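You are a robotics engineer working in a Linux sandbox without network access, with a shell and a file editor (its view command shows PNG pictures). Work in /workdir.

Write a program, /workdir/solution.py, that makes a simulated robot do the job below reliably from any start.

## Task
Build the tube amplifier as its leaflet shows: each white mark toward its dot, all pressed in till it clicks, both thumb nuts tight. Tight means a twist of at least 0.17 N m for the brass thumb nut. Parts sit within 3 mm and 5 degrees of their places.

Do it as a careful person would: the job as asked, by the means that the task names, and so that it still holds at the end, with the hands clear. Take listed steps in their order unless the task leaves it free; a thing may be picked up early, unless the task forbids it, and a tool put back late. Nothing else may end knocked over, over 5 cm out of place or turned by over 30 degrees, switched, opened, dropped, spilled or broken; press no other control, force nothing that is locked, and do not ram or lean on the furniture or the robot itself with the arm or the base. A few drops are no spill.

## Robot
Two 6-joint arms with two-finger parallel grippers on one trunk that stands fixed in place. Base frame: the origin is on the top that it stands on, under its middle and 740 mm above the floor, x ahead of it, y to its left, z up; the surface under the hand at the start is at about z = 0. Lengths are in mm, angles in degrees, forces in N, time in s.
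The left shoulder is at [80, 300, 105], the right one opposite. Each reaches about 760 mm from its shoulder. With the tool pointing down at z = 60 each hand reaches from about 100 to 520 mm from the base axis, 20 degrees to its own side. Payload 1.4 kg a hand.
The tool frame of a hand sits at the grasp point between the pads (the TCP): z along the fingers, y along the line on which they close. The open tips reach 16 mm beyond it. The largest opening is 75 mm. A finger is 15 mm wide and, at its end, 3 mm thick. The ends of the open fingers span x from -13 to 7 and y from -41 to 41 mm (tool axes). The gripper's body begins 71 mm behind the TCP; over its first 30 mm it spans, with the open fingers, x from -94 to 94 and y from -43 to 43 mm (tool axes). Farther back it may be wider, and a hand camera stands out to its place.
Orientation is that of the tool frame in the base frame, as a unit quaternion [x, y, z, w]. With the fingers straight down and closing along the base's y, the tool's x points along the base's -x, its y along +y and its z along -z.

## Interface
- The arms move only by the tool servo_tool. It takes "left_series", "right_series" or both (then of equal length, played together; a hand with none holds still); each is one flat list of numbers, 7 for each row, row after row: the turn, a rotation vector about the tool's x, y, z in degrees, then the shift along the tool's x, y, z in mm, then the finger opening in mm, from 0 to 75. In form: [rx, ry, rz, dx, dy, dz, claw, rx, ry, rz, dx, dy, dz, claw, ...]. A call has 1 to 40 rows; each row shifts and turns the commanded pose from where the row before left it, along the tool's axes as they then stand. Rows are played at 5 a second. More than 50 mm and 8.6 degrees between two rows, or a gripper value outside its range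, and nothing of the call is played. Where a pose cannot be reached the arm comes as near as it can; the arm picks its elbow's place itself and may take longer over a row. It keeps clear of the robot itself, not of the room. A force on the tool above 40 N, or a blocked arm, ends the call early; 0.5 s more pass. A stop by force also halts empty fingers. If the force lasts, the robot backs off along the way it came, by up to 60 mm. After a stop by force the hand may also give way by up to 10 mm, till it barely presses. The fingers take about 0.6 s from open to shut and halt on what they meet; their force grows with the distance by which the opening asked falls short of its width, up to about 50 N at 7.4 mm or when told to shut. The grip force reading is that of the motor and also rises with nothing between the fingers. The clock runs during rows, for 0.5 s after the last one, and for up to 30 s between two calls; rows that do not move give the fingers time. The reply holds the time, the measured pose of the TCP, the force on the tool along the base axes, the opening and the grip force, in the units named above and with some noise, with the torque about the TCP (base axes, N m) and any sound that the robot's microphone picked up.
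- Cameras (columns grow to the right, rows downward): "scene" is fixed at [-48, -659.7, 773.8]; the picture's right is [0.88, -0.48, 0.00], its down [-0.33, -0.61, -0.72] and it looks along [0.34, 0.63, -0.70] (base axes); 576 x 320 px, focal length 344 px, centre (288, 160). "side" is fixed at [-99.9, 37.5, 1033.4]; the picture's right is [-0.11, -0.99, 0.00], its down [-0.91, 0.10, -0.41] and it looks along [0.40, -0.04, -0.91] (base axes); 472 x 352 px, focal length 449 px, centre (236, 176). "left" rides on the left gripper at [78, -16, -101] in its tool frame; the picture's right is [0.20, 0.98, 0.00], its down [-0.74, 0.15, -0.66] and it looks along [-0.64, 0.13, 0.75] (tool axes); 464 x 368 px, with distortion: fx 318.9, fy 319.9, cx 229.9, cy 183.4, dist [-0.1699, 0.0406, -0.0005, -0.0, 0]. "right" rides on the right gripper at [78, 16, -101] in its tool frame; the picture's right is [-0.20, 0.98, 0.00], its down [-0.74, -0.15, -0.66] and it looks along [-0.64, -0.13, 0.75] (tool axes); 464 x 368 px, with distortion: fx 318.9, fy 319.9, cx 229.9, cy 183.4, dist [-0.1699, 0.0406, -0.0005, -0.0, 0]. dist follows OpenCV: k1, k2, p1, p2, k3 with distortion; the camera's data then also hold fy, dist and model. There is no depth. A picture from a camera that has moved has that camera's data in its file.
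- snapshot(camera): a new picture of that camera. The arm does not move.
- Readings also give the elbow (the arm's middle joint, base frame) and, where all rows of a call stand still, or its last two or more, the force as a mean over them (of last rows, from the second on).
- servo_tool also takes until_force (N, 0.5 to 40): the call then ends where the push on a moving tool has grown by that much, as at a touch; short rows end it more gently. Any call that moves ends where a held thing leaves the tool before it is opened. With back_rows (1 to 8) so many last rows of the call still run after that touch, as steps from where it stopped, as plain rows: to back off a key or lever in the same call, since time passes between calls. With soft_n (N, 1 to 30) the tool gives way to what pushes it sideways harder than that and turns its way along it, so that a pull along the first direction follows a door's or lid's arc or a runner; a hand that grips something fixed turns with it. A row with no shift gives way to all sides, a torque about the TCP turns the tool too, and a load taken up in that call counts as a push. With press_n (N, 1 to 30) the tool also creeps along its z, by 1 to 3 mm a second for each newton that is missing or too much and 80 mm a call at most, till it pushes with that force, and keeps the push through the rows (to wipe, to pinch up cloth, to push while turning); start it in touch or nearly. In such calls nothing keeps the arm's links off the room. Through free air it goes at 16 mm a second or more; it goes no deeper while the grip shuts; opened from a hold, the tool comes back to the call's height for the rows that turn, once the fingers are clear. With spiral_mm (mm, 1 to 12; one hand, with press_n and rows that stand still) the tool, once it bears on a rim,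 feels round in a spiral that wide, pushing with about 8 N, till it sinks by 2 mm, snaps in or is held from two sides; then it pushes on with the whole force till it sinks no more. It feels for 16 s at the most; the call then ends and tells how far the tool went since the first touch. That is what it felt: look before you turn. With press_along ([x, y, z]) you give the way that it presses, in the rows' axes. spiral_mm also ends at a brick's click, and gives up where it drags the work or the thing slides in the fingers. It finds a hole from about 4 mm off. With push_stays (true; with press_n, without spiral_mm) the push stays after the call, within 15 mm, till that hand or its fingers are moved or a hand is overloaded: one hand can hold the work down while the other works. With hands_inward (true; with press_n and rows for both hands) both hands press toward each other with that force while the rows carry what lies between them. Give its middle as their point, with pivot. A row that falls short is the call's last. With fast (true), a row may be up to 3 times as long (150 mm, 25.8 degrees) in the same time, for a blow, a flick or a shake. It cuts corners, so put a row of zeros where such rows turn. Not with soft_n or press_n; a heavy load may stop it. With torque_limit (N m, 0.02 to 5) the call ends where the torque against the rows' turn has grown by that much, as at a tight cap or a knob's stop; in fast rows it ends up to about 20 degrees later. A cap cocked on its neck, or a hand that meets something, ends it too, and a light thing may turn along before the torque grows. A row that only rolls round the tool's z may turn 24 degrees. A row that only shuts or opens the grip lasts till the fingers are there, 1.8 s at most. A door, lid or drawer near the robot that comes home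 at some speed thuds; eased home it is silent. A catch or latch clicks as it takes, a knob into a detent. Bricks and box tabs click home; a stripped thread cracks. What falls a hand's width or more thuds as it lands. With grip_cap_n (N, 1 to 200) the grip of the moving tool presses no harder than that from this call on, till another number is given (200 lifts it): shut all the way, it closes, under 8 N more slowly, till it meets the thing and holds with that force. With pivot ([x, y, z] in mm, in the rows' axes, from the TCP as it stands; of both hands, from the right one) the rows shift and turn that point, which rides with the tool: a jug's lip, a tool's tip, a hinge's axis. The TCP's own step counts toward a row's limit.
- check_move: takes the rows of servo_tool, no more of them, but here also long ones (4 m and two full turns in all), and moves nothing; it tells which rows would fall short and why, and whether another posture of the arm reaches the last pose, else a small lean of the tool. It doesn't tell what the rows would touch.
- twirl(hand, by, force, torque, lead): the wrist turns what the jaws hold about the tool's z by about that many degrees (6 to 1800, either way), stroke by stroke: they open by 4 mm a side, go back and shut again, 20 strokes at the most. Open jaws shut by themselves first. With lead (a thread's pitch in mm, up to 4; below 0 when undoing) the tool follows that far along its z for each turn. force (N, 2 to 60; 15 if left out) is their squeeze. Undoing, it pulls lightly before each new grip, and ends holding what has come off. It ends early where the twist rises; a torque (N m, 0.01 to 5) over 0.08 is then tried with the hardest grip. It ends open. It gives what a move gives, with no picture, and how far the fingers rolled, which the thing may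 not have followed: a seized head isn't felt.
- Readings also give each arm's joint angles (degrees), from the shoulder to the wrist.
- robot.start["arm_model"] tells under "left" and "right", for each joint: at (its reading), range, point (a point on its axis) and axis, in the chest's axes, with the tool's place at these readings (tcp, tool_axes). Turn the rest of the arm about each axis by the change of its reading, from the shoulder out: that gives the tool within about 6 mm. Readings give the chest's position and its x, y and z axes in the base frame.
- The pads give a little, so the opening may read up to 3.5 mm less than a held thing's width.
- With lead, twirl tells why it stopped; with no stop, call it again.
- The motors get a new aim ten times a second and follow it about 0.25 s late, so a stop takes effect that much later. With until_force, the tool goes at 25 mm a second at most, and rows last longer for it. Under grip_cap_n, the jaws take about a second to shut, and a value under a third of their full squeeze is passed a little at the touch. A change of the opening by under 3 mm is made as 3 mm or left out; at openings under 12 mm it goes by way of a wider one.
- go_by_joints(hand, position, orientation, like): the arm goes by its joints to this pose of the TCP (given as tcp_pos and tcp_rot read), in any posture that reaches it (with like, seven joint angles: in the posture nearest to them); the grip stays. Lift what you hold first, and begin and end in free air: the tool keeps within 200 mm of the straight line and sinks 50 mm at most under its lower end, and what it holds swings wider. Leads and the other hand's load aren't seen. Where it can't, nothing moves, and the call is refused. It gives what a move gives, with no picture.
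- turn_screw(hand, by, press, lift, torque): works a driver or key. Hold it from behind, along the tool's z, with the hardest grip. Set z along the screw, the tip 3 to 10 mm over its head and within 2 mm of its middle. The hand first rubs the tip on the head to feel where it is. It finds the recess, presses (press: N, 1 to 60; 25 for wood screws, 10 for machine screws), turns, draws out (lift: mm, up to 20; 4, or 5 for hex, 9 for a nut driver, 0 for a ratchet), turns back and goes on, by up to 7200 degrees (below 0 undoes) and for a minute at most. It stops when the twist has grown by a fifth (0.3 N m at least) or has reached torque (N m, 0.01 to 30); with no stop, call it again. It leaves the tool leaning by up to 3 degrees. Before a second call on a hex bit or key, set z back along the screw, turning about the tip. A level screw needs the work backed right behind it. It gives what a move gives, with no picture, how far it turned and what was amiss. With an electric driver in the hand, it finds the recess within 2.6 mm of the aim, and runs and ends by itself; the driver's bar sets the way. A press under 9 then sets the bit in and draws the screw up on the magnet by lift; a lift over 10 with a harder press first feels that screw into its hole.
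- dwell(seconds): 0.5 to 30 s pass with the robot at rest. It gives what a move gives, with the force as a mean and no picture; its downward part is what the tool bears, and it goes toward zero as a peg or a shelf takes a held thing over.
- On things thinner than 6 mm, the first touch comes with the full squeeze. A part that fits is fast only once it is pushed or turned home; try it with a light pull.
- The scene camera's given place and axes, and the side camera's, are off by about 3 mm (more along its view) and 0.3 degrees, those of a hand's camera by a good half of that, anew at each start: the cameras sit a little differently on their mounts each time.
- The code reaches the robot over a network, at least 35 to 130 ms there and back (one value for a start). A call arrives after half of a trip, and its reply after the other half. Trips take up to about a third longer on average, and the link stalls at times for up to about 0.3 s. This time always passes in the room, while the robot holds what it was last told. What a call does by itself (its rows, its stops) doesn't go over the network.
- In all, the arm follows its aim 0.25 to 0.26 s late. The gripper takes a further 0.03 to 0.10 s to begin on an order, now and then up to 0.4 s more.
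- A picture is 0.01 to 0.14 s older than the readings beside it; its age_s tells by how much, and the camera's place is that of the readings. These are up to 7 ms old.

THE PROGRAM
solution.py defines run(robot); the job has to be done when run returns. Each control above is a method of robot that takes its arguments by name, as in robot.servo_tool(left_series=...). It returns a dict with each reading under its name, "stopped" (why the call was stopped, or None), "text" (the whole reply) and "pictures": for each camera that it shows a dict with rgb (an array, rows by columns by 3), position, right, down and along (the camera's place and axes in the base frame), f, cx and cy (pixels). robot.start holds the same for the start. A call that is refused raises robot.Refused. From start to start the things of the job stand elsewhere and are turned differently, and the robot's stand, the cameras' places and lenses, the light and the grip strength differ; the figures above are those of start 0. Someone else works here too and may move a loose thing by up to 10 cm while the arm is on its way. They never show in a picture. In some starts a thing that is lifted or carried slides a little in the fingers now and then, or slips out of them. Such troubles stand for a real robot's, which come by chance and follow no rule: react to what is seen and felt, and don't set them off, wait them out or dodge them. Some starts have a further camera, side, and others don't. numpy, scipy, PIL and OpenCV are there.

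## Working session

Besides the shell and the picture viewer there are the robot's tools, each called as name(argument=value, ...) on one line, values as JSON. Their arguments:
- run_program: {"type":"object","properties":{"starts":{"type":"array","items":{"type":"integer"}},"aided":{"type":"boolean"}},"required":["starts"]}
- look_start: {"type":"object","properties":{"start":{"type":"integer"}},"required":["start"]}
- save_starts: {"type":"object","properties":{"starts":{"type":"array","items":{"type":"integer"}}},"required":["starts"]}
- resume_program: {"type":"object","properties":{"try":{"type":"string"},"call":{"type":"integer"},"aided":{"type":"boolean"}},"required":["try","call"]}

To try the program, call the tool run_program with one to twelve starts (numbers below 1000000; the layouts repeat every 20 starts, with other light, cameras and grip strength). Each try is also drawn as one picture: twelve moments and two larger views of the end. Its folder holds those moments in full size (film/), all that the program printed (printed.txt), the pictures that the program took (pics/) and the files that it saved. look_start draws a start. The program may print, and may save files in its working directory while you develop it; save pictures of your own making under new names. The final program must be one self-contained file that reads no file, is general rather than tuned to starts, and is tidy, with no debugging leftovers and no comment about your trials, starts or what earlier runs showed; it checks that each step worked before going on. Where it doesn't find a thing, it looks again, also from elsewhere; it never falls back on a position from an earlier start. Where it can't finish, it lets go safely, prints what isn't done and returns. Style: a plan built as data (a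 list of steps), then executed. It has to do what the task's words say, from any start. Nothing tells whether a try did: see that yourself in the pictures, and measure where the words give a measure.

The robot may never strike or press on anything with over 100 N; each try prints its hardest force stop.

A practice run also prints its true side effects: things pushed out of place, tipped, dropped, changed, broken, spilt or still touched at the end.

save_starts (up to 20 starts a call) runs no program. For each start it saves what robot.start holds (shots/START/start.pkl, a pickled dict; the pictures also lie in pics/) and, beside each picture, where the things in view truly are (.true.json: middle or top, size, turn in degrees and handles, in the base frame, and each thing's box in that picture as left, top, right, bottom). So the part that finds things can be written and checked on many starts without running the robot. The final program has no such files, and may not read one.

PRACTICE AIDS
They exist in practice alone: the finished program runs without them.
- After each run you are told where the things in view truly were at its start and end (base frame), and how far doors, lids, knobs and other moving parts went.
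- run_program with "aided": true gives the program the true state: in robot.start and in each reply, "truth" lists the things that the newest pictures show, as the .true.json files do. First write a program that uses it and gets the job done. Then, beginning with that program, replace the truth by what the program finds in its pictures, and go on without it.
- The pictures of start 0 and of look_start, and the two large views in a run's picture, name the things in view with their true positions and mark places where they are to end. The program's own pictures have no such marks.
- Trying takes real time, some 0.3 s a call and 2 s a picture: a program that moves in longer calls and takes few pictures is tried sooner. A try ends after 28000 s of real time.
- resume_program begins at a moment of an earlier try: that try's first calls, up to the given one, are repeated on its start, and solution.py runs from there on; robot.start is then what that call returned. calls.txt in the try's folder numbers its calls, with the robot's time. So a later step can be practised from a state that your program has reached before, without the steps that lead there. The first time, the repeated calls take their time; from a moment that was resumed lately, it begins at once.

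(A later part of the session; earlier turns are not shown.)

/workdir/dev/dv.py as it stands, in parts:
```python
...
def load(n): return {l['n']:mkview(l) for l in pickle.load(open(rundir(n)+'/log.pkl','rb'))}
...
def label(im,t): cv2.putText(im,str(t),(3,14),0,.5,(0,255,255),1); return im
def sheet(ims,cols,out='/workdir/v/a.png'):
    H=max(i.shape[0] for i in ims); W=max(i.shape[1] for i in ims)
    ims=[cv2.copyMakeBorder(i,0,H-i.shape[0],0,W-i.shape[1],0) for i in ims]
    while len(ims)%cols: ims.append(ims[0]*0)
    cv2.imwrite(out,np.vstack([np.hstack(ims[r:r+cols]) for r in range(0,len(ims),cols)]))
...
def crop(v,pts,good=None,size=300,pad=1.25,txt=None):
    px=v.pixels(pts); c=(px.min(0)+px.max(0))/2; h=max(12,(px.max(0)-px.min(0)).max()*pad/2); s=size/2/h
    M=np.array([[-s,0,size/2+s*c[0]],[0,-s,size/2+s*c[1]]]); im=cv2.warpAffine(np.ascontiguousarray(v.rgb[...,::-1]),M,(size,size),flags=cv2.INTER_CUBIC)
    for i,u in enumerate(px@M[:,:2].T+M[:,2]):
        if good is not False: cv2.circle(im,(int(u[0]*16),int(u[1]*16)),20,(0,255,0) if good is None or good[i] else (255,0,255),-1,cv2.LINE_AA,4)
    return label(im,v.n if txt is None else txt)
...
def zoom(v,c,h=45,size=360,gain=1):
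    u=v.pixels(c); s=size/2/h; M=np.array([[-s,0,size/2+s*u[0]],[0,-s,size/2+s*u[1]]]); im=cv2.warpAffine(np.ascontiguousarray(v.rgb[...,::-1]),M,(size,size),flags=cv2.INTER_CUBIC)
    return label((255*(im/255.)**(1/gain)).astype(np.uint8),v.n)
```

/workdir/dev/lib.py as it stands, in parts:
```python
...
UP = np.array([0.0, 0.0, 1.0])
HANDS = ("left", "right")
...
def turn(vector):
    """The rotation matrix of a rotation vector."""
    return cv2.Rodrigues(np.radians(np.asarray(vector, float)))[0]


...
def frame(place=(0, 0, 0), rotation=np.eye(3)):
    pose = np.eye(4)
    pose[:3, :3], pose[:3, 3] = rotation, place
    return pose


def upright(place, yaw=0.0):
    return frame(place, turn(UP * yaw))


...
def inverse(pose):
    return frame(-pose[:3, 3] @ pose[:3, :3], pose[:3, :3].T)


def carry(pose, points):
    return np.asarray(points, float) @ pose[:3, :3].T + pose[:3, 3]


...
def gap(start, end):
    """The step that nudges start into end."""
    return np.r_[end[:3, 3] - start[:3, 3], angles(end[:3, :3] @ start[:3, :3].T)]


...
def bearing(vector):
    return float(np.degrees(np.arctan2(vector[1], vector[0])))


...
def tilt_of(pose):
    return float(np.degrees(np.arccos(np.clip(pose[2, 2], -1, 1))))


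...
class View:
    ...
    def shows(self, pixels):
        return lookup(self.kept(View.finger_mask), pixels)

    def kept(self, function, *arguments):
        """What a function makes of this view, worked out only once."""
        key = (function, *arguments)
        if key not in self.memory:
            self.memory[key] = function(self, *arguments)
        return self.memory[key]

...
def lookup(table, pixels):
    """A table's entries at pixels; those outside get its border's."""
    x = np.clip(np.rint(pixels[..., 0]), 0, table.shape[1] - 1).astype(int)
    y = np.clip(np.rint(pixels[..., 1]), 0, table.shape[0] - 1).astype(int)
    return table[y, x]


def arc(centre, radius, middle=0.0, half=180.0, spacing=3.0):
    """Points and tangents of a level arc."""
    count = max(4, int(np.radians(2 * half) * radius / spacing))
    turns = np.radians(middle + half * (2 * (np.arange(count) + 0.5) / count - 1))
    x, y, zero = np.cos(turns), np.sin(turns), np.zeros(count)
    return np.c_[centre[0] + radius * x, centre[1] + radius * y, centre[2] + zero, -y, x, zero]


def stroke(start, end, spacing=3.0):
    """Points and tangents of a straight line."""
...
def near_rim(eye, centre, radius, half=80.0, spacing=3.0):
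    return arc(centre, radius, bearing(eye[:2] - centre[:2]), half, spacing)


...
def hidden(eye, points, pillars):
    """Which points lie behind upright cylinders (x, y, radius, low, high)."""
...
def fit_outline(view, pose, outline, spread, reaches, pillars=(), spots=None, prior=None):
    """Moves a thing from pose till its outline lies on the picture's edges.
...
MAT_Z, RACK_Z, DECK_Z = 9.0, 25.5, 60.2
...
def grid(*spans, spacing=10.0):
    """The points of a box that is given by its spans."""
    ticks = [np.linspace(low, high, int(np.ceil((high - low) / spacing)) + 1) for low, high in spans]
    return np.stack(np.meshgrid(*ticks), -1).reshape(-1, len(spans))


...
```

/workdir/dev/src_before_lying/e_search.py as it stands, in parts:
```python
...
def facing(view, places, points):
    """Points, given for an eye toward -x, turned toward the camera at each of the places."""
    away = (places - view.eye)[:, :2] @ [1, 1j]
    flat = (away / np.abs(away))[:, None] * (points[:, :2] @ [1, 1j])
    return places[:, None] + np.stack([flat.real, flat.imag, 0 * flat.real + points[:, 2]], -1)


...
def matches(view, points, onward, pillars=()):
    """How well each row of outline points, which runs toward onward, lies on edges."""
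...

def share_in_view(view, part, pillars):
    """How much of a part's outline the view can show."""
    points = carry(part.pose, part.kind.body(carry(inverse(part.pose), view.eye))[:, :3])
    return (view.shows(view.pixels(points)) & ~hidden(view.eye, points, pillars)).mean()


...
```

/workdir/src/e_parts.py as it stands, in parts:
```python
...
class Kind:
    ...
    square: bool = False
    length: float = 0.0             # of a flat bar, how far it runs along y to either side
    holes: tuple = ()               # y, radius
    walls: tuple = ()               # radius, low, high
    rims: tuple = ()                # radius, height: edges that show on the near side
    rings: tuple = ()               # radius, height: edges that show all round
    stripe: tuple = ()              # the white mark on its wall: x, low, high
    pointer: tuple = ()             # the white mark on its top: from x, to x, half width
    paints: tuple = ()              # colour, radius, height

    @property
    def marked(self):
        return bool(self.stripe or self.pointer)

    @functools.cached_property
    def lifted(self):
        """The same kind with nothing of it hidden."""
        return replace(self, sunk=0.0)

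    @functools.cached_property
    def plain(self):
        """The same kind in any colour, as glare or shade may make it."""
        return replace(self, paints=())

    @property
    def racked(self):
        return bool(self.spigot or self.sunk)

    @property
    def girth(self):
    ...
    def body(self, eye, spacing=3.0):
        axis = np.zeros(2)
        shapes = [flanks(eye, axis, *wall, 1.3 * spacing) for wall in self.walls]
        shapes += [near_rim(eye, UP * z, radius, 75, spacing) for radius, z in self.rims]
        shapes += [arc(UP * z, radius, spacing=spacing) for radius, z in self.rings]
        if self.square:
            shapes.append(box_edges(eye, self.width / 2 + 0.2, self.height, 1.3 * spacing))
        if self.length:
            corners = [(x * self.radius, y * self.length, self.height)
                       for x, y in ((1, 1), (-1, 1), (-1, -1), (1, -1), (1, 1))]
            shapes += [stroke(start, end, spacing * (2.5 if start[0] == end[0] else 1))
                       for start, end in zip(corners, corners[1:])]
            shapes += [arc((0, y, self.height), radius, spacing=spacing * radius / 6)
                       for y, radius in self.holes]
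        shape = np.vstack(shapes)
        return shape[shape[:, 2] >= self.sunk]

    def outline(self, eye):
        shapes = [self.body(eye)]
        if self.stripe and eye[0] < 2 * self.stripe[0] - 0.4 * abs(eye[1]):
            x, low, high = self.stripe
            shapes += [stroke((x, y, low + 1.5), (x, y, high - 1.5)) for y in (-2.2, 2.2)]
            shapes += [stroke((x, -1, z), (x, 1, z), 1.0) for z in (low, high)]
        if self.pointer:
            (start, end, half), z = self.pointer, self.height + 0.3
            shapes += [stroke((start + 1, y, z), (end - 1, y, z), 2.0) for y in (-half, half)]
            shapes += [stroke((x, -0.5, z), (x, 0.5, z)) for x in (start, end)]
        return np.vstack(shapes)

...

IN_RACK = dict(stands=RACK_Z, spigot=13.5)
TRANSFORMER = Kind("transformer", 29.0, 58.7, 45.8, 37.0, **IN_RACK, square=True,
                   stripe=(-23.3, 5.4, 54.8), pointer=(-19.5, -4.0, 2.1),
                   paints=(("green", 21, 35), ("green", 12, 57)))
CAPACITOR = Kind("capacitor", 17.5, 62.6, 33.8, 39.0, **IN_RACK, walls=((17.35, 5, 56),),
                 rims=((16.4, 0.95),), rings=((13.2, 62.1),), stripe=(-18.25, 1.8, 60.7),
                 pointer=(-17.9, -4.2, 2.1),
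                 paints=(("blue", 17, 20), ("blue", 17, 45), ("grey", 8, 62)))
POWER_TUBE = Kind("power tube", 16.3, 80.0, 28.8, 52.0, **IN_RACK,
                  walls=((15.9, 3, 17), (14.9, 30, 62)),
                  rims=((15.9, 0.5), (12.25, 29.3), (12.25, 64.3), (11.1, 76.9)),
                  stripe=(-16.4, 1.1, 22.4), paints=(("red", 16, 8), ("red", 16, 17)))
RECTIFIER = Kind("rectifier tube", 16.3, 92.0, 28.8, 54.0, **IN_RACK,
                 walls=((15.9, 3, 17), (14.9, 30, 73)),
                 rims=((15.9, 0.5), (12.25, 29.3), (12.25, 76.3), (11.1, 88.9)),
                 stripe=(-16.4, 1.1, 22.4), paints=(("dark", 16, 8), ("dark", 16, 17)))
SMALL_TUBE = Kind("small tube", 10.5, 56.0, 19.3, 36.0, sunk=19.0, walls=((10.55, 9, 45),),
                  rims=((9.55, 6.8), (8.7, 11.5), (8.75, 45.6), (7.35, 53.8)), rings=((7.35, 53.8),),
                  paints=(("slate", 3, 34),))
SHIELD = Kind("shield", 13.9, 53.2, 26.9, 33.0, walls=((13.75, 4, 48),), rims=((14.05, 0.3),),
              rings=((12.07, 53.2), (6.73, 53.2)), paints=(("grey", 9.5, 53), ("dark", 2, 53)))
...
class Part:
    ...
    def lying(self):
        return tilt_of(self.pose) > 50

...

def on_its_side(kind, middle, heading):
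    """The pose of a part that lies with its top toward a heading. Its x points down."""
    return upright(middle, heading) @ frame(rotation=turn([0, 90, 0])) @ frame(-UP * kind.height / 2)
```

run_program(starts=[1,5,9,13], aided=true)

```text
start 1: the program ran to its end; ended at 421 s after 243 calls; force stops 0; side effects: none; picture: runs/041_start1/film.png
truly, at the start (base frame, mm): amplifier chassis middle [355.0, -30.0, 97.0], turned -90.0 degrees; guard bar middle [203.0, -30.0, 24.0], turned -90.0 degrees; output transformer middle [420.0, 348.0, 47.0], turned -73.0 degrees; can capacitor middle [420.0, 273.0, 49.0], turned -87.0 degrees; red-based power tube middle [420.0, 198.0, 58.0], turned -101.0 degrees; control knob middle [265.0, 348.0, 20.0], turned -115.0 degrees; output transformer middle [420.0, -333.0, 47.0], turned -68.0 degrees; can capacitor middle [420.0, -408.0, 49.0], turned -82.0 degrees; red-based power tube middle [420.0, -258.0, 58.0], turned -96.0 degrees; control knob middle [265.0, -408.0, 20.0], turned -110.0 degrees; black-based rectifier tube middle [345.0, -258.0, 64.0], turned -63.0 degrees; small tube middle [345.0, 198.0, 37.0], turned -77.0 degrees; tube shield middle [265.0, 273.0, 36.0], turned -91.0 degrees; small tube middle [345.0, 273.0, 37.0], turned -105.0 degrees; tube shield middle [265.0, -333.0, 36.0], turned -119.0 degrees; small tube middle [345.0, -333.0, 37.0], turned -72.0 degrees
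truly, at the end (base frame, mm): amplifier chassis middle [355.0, -30.0, 97.0], turned -90.0 degrees; guard bar middle [203.0, -30.0, 24.0], turned -90.0 degrees; output transformer middle [373.0, 269.0, 48.0], turned -121.0 degrees; can capacitor middle [292.0, 284.0, 36.0], turned -98.0 degrees; red-based power tube middle [284.0, 216.0, 25.0], turned -154.0 degrees; control knob middle [265.0, 349.0, 20.0], turned -115.0 degrees; output transformer middle [385.0, -320.0, 56.0], turned -24.0 degrees; can capacitor middle [287.0, -348.0, 26.0], turned -144.0 degrees; red-based power tube middle [420.0, -258.0, 58.0], turned -96.0 degrees; control knob middle [265.0, -408.0, 20.0], turned -110.0 degrees; black-based rectifier tube middle [285.0, -260.0, 40.0], turned -85.0 degrees; small tube middle [345.0, 198.0, 37.0], turned -79.0 degrees; tube shield middle [230.0, 243.0, 23.0], turned -15.0 degrees; small tube middle [262.0, 315.0, 20.0], turned -101.0 degrees; tube shield middle [227.0, -285.0, 31.0], turned -148.0 degrees; small tube middle [251.0, -389.0, 20.0], turned 128.0 degrees

start 5: the program ran to its end; ended at 469 s after 305 calls; force stops 0; side effects: none; picture: runs/041_start5/film.png
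truly, at the start (base frame, mm): amplifier chassis middle [359.0, -33.0, 97.0], turned -91.0 degrees; guard bar middle [207.0, -30.0, 24.0], turned -91.0 degrees; output transformer middle [434.0, 343.0, 47.0], turned -74.0 degrees; can capacitor middle [432.0, 268.0, 49.0], turned -88.0 degrees; red-based power tube middle [430.0, 193.0, 58.0], turned -102.0 degrees; control knob middle [279.0, 347.0, 20.0], turned -116.0 degrees; output transformer middle [417.0, -338.0, 47.0], turned -69.0 degrees; can capacitor middle [415.0, -413.0, 49.0], turned -83.0 degrees; red-based power tube middle [418.0, -263.0, 58.0], turned -97.0 degrees; control knob middle [260.0, -409.0, 20.0], turned -111.0 degrees; black-based rectifier tube middle [343.0, -261.0, 64.0], turned -64.0 degrees; small tube middle [355.0, 195.0, 37.0], turned -78.0 degrees; tube shield middle [277.0, 272.0, 36.0], turned -92.0 degrees; small tube middle [357.0, 270.0, 37.0], turned -106.0 degrees; tube shield middle [262.0, -334.0, 36.0], turned -120.0 degrees; small tube middle [342.0, -336.0, 37.0], turned -73.0 degrees
truly, at the end (base frame, mm): amplifier chassis middle [359.0, -33.0, 97.0], turned -91.0 degrees; guard bar middle [207.0, -29.0, 24.0], turned -91.0 degrees; output transformer middle [385.0, 254.0, 48.0], turned -27.0 degrees; can capacitor middle [310.0, 282.0, 36.0], turned -132.0 degrees; red-based power tube middle [313.0, 195.0, 35.0], turned 26.0 degrees; control knob middle [279.0, 347.0, 20.0], turned -116.0 degrees; output transformer middle [418.0, -336.0, 47.0], turned -70.0 degrees; can capacitor middle [417.0, -412.0, 49.0], turned -83.0 degrees; red-based power tube middle [419.0, -263.0, 58.0], turned -97.0 degrees; control knob middle [260.0, -409.0, 20.0],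 turned -111.0 degrees; black-based rectifier tube middle [301.0, -220.0, 34.0], turned 86.0 degrees; small tube middle [355.0, 195.0, 37.0], turned -78.0 degrees; tube shield middle [257.0, 235.0, 23.0], turned -44.0 degrees; small tube middle [253.0, 321.0, 20.0], turned -124.0 degrees; tube shield middle [261.0, -334.0, 36.0], turned -121.0 degrees; small tube middle [342.0, -336.0, 37.0], turned -73.0 degrees

start 9: the program ran to its end; ended at 482 s after 314 calls; force stops 0; side effects: tube shield1 on the floor; picture: runs/041_start9/film.png
truly, at the start (base frame, mm): amplifier chassis middle [346.0, -14.0, 97.0], turned -89.0 degrees; guard bar middle [194.0, -18.0, 24.0], turned -89.0 degrees; output transformer middle [401.0, 365.0, 47.0], turned -72.0 degrees; can capacitor middle [403.0, 290.0, 49.0], turned -86.0 degrees; red-based power tube middle [405.0, 215.0, 58.0], turned -100.0 degrees; control knob middle [247.0, 361.0, 20.0], turned -114.0 degrees; output transformer middle [419.0, -316.0, 47.0], turned -67.0 degrees; can capacitor middle [421.0, -391.0, 49.0], turned -81.0 degrees; red-based power tube middle [417.0, -241.0, 58.0], turned -95.0 degrees; control knob middle [266.0, -394.0, 20.0], turned -109.0 degrees; black-based rectifier tube middle [342.0, -243.0, 64.0], turned -62.0 degrees; small tube middle [330.0, 213.0, 37.0], turned -76.0 degrees; tube shield middle [248.0, 286.0, 36.0], turned -90.0 degrees; small tube middle [328.0, 288.0, 37.0], turned -104.0 degrees; tube shield middle [264.0, -319.0, 36.0], turned -118.0 degrees; small tube middle [344.0, -317.0, 37.0], turned -71.0 degrees
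truly, at the end (base frame, mm): amplifier chassis middle [346.0, -14.0, 97.0], turned -89.0 degrees; guard bar middle [194.0, -18.0, 24.0], turned -89.0 degrees; output transformer middle [399.0, 318.0, 48.0], turned -172.0 degrees; can capacitor middle [222.0, 267.0, 27.0], turned 26.0 degrees; red-based power tube middle [134.0, 290.0, 20.0], turned 158.0 degrees; control knob middle [247.0, 361.0, 20.0], turned -114.0 degrees; output transformer middle [416.0, -314.0, 47.0], turned -66.0 degrees; can capacitor middle [422.0, -390.0, 49.0], turned -80.0 degrees; red-based power tube middle [417.0, -241.0, 58.0], turned -95.0 degrees; control knob middle [266.0, -394.0, 20.0], turned -109.0 degrees; black-based rectifier tube middle [281.0, -259.0, 32.0], turned -41.0 degrees; small tube middle [330.0, 213.0, 37.0], turned -76.0 degrees; tube shield middle [114.0, 332.0, 14.0], turned 165.0 degrees; small tube middle [328.0, 289.0, 37.0], turned -104.0 degrees; tube shield middle [-383.0, -596.0, -726.0], turned -115.0 degrees; small tube middle [344.0, -317.0, 37.0], turned -70.0 degrees

start 13: the program ran to its end; ended at 426 s after 246 calls; force stops 0; side effects: tube small2 on the floor; picture: runs/041_start13/film.png
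truly, at the start (base frame, mm): amplifier chassis middle [358.0, -45.0, 97.0], turned -92.0 degrees; guard bar middle [206.0, -41.0, 24.0], turned -92.0 degrees; output transformer middle [433.0, 331.0, 47.0], turned -75.0 degrees; can capacitor middle [431.0, 256.0, 49.0], turned -89.0 degrees; red-based power tube middle [429.0, 181.0, 58.0], turned -103.0 degrees; control knob middle [278.0, 335.0, 20.0], turned -117.0 degrees; output transformer middle [415.0, -350.0, 47.0], turned -70.0 degrees; can capacitor middle [413.0, -425.0, 49.0], turned -84.0 degrees; red-based power tube middle [417.0, -275.0, 58.0], turned -98.0 degrees; control knob middle [258.0, -421.0, 20.0], turned -112.0 degrees; black-based rectifier tube middle [342.0, -273.0, 64.0], turned -65.0 degrees; small tube middle [354.0, 183.0, 37.0], turned -79.0 degrees; tube shield middle [276.0, 260.0, 36.0], turned -93.0 degrees; small tube middle [356.0, 258.0, 37.0], turned -107.0 degrees; tube shield middle [260.0, -346.0, 36.0], turned -121.0 degrees; small tube middle [340.0, -348.0, 37.0], turned -74.0 degrees
truly, at the end (base frame, mm): amplifier chassis middle [358.0, -45.0, 97.0], turned -92.0 degrees; guard bar middle [206.0, -41.0, 24.0], turned -92.0 degrees; output transformer middle [385.0, 257.0, 48.0], turned -104.0 degrees; can capacitor middle [269.0, 311.0, 27.0], turned 144.0 degrees; red-based power tube middle [290.0, 187.0, 25.0], turned -157.0 degrees; control knob middle [246.0, 366.0, 20.0], turned -107.0 degrees; output transformer middle [376.0, -359.0, 56.0], turned -161.0 degrees; can capacitor middle [258.0, -339.0, 27.0], turned 124.0 degrees; red-based power tube middle [417.0, -275.0, 58.0], turned -98.0 degrees; control knob middle [262.0, -428.0, 20.0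], turned -111.0 degrees; black-based rectifier tube middle [288.0, -268.0, 25.0], turned -170.0 degrees; small tube middle [354.0, 183.0, 37.0], turned -79.0 degrees; tube shield middle [238.0, 231.0, 23.0], turned -23.0 degrees; small tube middle [217.0, 319.0, 20.0], turned 170.0 degrees; tube shield middle [224.0, -296.0, 31.0], turned -159.0 degrees; small tube middle [149.0, -1128.0, -729.0], turned 166.0 degrees
```

```bash
cd /workdir; ./p <<'E'
ims=[]
for st in (1,5,13):
    V=load((41,st)); ns=sorted(V); L=[n for n in ns if V[n].notes['where'].startswith('looks')]; l=[n for n in L if V[n].hand=='left'][-12:]; r=[n for n in L if V[n].hand=='right'][-12:]
    ims+=[label(big(V[n],1),'%d/%d'%(st,n)) for n in (l[2],l[5],r[3])]
sheet(ims,3)
E
grep -h TROUBLE runs/041_*/out.txt | cut -c1-140 | head -8
```

```text
[145] TROUBLE shield stopped in row 3 (right hand): the arm was blocked (forearm on something outside); the commanded pose is now the measur
[160] TROUBLE small tube the small tube is not where it was
[187] TROUBLE capacitor the right hand finds no free way
[228] TROUBLE transformer the right hand finds no free way
[89] TROUBLE small tube left hand out of reach, approached as far as the arm can: row 13 (row 13: the arm would meet the robot's body; short
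[146] TROUBLE transformer stopped in row 6 (left hand): the held thing left the tool; the commanded pose is now the measured one
[169] TROUBLE small tube the right hand finds no free way
[210] TROUBLE capacitor the right hand finds no free way
```

View /workdir/v/a.png

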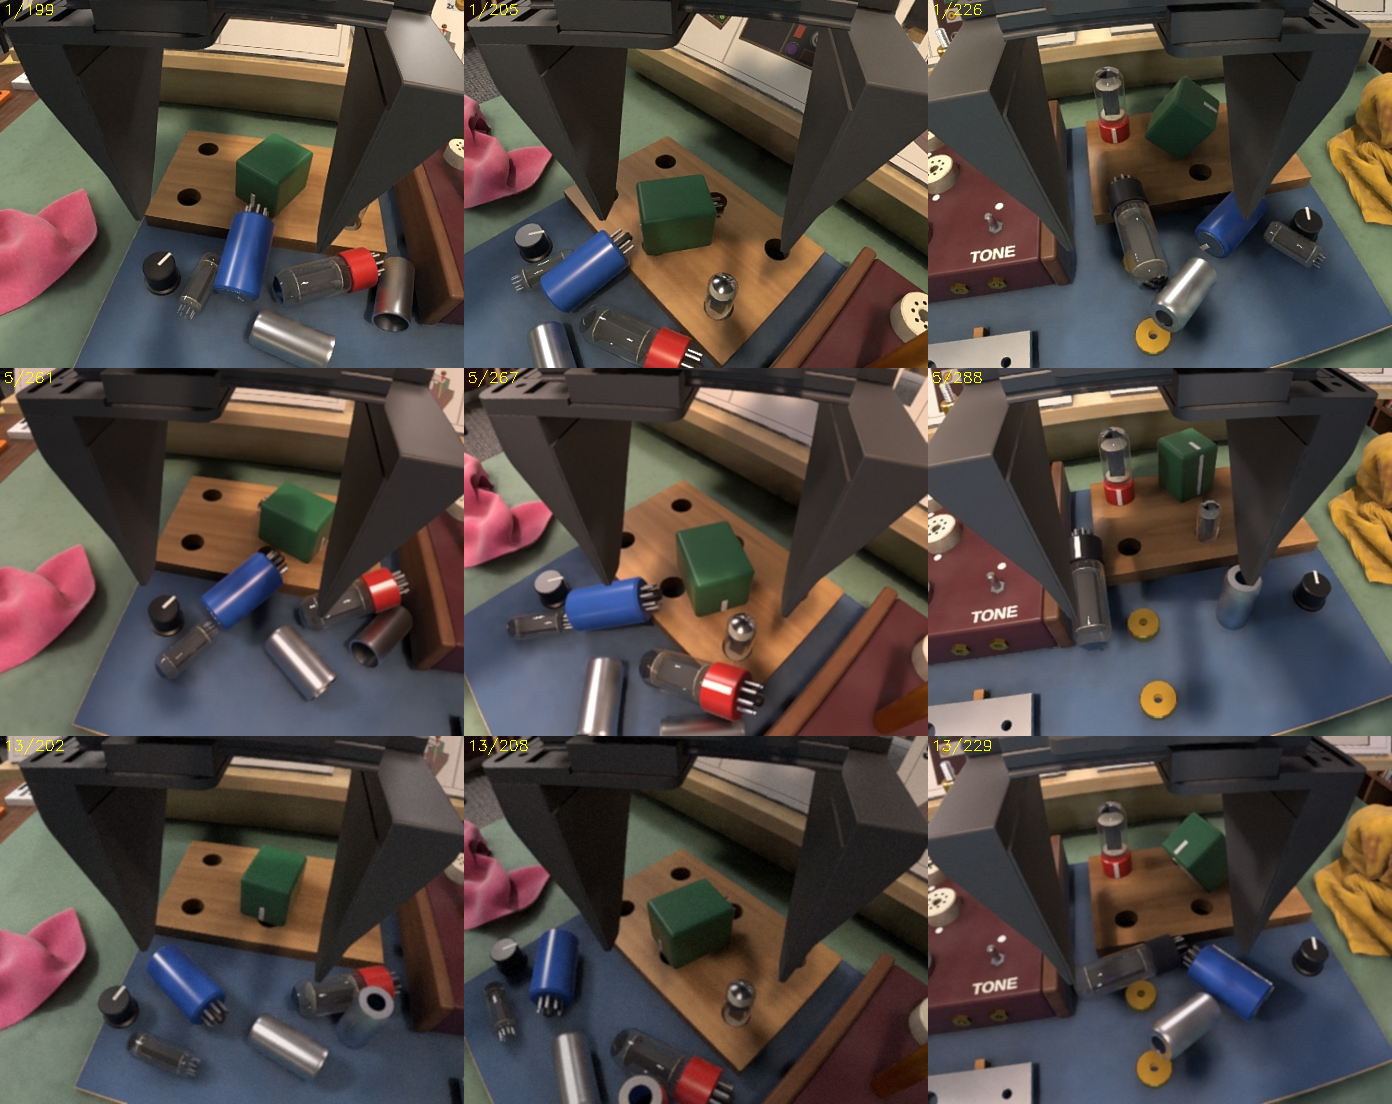

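```bash
cd /workdir; ./p <<'E'
sub('src/e_parts.py','''    paints: tuple = ()              # colour, radius, height
''','''    paints: tuple = ()              # colour, radius, height
    hue: str = "grey"               # the colour of its middle, from any side
    pins: tuple = ()                # the radius of their circle, low, high
    any_way: bool = False           # whether it may be seen from below, too
''')
sub('src/e_parts.py','''    @property
    def racked(self):''','''    @functools.cached_property
    def fallen(self):
        """The same kind lying about, with its mark anywhere."""
        return replace(self.lifted, stripe=(), pointer=(), any_way=True,
                       paints=tuple(paint for paint in self.paints if paint[2] < self.height - 3))

    @property
    def racked(self):''')
sub('src/e_parts.py','''        shapes += [near_rim(eye, UP * z, radius, 75, spacing) for radius, z in self.rims]
        shapes += [arc(UP * z, radius, spacing=spacing) for radius, z in self.rings]
''','''        shapes += [near_rim(eye, UP * z, radius, 180 if z < 1 and eye[2] < -radius else 75, spacing)
                   for radius, z in self.rims]
        shapes += [arc(UP * z, radius, spacing=spacing) if eye[2] > z or not self.any_way
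                   else near_rim(eye, UP * z, radius, 75, spacing)
                   for radius, z in self.rings if eye[2] > z or radius > 0.6 * self.radius]
''')
sub('src/e_parts.py','''    def outline(self, eye):''','''    def pin_edges(self, eye):
        """Lines along those of its pins that the eye can see."""
        radius, low, high = self.pins
        feet = near_rim(eye, np.zeros(3), radius, 90, radius / 2.5)[:, :3]
        shape = np.vstack([stroke(foot + UP * low, foot + UP * high, 1.6) for foot in feet])
        return shape[~hidden(eye, shape[:, :3], [(0, 0, self.girth, high + 1, self.height)])]

    def outline(self, eye):''')
sub('src/e_parts.py','IN_RACK = dict(stands=RACK_Z, spigot=13.5)','IN_RACK = dict(stands=RACK_Z, spigot=13.5, pins=(8.7, -10, -1.5))')
sub('src/e_parts.py','''paints=(("green", 21, 35), ("green", 12, 57)))''','''paints=(("green", 21, 35), ("green", 12, 57)), hue="green")''')
sub('src/e_parts.py','''("grey", 8, 62)))''','''("grey", 8, 62)), hue="blue")''')
sub('src/e_parts.py','''paints=(("slate", 3, 34),))''','''paints=(("slate", 3, 34),), pins=(6.0, 0.5, 5.5))''')
cut('src/e_parts.py','def on_its_side',None,'''def toppled(kind, middle, heading, tilt=90.0):
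    """The pose of a part whose top has fallen toward a heading."""
    return upright(middle, heading) @ frame(rotation=turn([0, tilt, 0])) @ frame(-UP * kind.height / 2)


''')
sub('src/e_parts.py','return tilt_of(self.pose) > 50','return tilt_of(self.pose) > 20')
sub('src/e_search.py','def share_in_view','''def likely_falls(view, kind, centre, reach, pillars, count):
    """The poses, with the middle on a centre's level, at which a fallen part best matches."""
    places = centre + grid((-reach, reach), (-reach, reach), (0, 0), spacing=2.5)
    pixels = view.pixels(places)
    hued = cv2.blur(view.kept(paint_map, kind.hue).astype(np.float32), (7, 7)) > 0.6
    places = places[view.shows(pixels) & lookup(hued, pixels) & ~hidden(view.eye, places, pillars)
                    & (np.linalg.norm(places - view.eye, axis=1) < 380)]
    found = []
    for tilt, heading in itertools.product((90, 50) if kind.square else (90,), range(0, 360, 6)):
        pose = toppled(kind, (0, 0, 0), heading, tilt)
        shape = kind.body(carry(inverse(pose), (-140, 0, 200)), 5.0)
        scores = matches(view, *(facing(view, places, carry(pose, shape[:, :3] + step * shape[:, 3:]))
                                 for step in (0, 0.5)), pillars)
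        found += [(scores[i], toppled(kind, places[i], bearing(places[i] - view.eye) + heading, tilt))
                  for i in np.argsort(-scores)[:8] if scores[i] > 0.35]
    poses = []
    for _, pose in sorted(found, key=lambda entry: -entry[0]):
        if len(poses) < count and all(np.linalg.norm(gap(pose, other) / np.repeat([9, 25], 3)) > 1
                                      for other in poses):
            poses.append(pose)
    return poses


def fit_fallen(view, kind, pose, pillars=(), doubt=1.0):
    """The fallen part near this pose. Its pins and colours tell which end is which."""
    fit = fit_outline(view, pose, kind.fallen.body, doubt * np.array([6, 6, 6, 6, 6, 6]),
                      (7, 5, 4, 3, 2), pillars)
    eye = carry(inverse(fit.pose), view.eye)
    merit = fit.support * min(1.0, fit.count / (0.6 * len(kind.fallen.body(eye))))
    pins = kind.pin_edges(eye) if kind.pins else []
    if len(pins) > 8:
        ends = (carry(fit.pose, pins[None, :, :3] + step * pins[:, 3:]) for step in (0, 0.5))
        merit += (matches(view, *ends, pillars)[0] - 0.45) * len(pins) / 120
    for paint, radius, height in kind.fallen.paints:
        pixels = view.pixels(carry(fit.pose, near_rim(eye, UP * height, radius, 60, radius / 3)[:, :3]))
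        seen = view.shows(pixels)
        merit -= 0.3 * ((lookup(view.kept(paint_map, paint), pixels) & seen).sum() < 0.3 * seen.sum())
    middle = carry(fit.pose, UP * kind.height / 2)
    return Part(kind, toppled(kind, middle, bearing(fit.pose[:3, 2]), tilt_of(fit.pose)), merit)


def search_fallen(view, kind, centre, reach, pillars=(), count=10):
    """The fallen parts of a kind that show near a centre, each either way round."""
    parts = []
    for pose in likely_falls(view, kind.fallen, centre, reach, pillars, count):
        part = fit_fallen(view, kind, pose, pillars)
        if part.merit > 0.3:
            back = toppled(kind, part.middle, bearing(-part.pose[:3, 2]), 180 - tilt_of(part.pose))
            parts += [part, fit_fallen(view, kind, back, pillars)]
    return sorted((part for part in parts if part.merit > 0.45 and part.lying),
                  key=lambda part: -part.merit)


def share_in_view''')
E
./build.sh; cat > dev/fall.py <<'E'
from dv import *
TN={'output transformer':TRANSFORMER,'can capacitor':CAPACITOR,'red-based power tube':POWER_TUBE,'black-based rectifier tube':RECTIFIER,'small tube':SMALL_TUBE,'tube shield':SHIELD}
def late(st,run=41):
    V=load((run,st)); L=[v for v in V.values() if v.notes['where'].startswith('looks')]
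    return [v for h in HANDS for v in [v for v in L if v.hand==h][-12:]]
def lying(v): return [(TN[t['name']],np.array(t['centre'])) for t in v.truth if t['name'] in TN and t['tilt']>20]
def show(v,p,size=230,txt=''):
    e=carry(inverse(p.pose),v.eye); s=p.kind.fallen.body(e)[:,:3]
    if p.kind.pins: s=np.vstack([s,p.kind.pin_edges(e)[::3,:3]])
    im=crop(v,carry(p.pose,s),None,size,1.5,txt); return im
E
./p <<'E'
from fall import *
ims=[]; t=time.time()
for st,ns in ((1,(199,226)),(5,(261,267)),(13,(202,229))):
    for v in late(st):
        if v.n not in ns: continue
        for k,c in lying(v):
            if not v.shows(v.pixels(c)): continue
            P=search_fallen(v,k,np.r_[c[:2],k.girth+15],40)
            if P:
                o=[q.merit for q in P if q.pose[:3,2]@P[0].pose[:3,2]<0]
                ims.append(show(v,P[0],200,'%.2f/%.2f d%d t%d'%(P[0].merit,max(o,default=0),np.linalg.norm(carry(P[0].pose,UP*(k.height-k.spigot)/2)-c),tilt_of(P[0].pose))))
            else: ims.append(label(zoom(v,c,60,200),'      none '+k.name))
print(time.time()-t,len(ims)); sheet(ims,7)
E
```

```text
12.638782024383545 28
```

View /workdir/v/a.png

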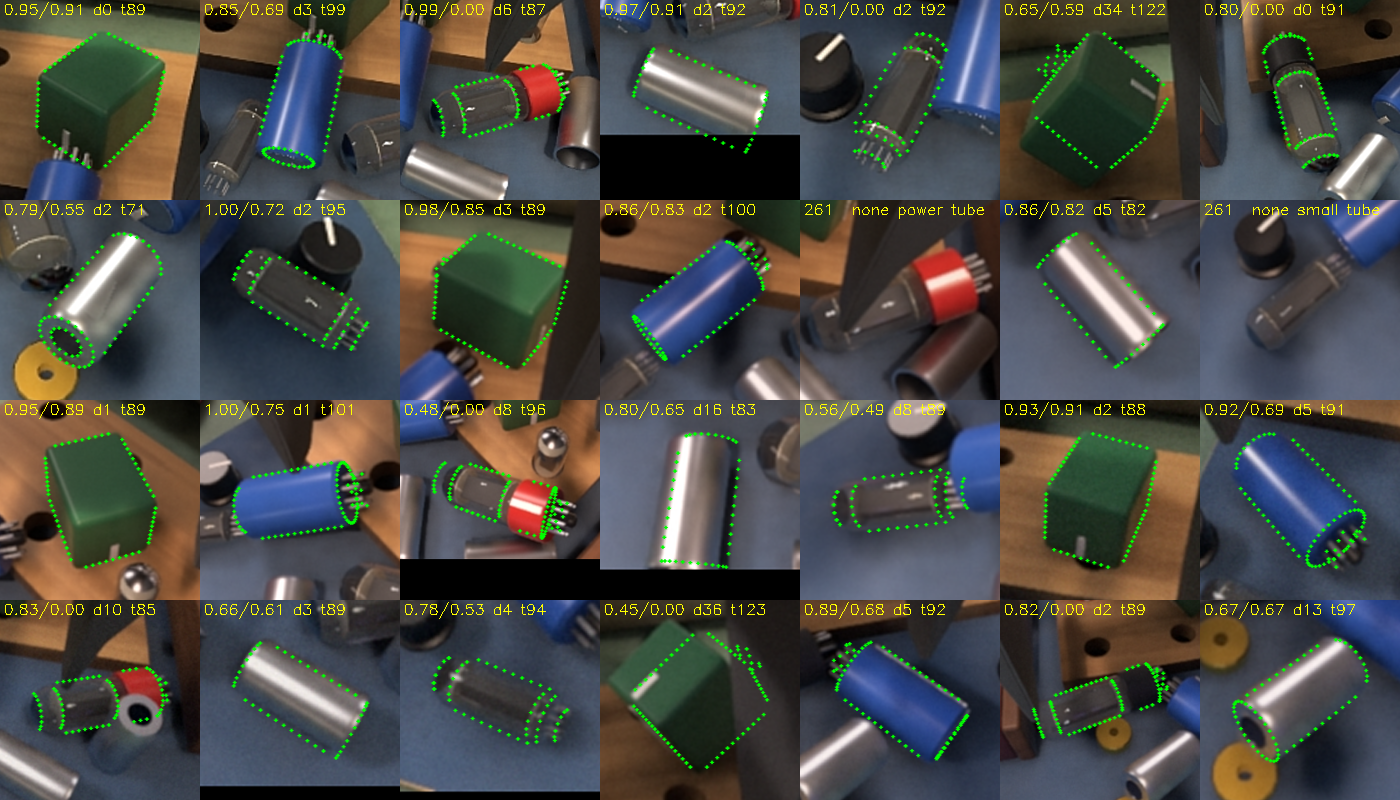

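```bash
cd /workdir; ls; wc -l src/*; cat build.sh
```

```text
__pycache__
a.png
build.sh
dev
mont.py
p
pics
runs
shots
solution.py
src
start0
up.py
v
   125 src/a_base.py
   256 src/b_arm.py
   247 src/c_view.py
   110 src/d_chassis.py
   195 src/e_parts.py
   200 src/e_search.py
   100 src/f_space.py
   236 src/g_bench.py
   446 src/h_hands.py
   212 src/i_guard.py
   187 src/j_nuts.py
    67 src/z_run.py
  2381 total
#!/bin/bash
# build.sh [files after src/[a-y]*.py]; "final" = no hooks
cd /workdir
if [ "$1" = final ]; then cat src/[a-z]_*.py > solution.py; else cat src/[a-y]_*.py "${@:-src/z_run.py}" dev/hooks.py > solution.py; fi
cat src/[a-y]_*.py > dev/lib.py; python3 -m py_compile solution.py
```

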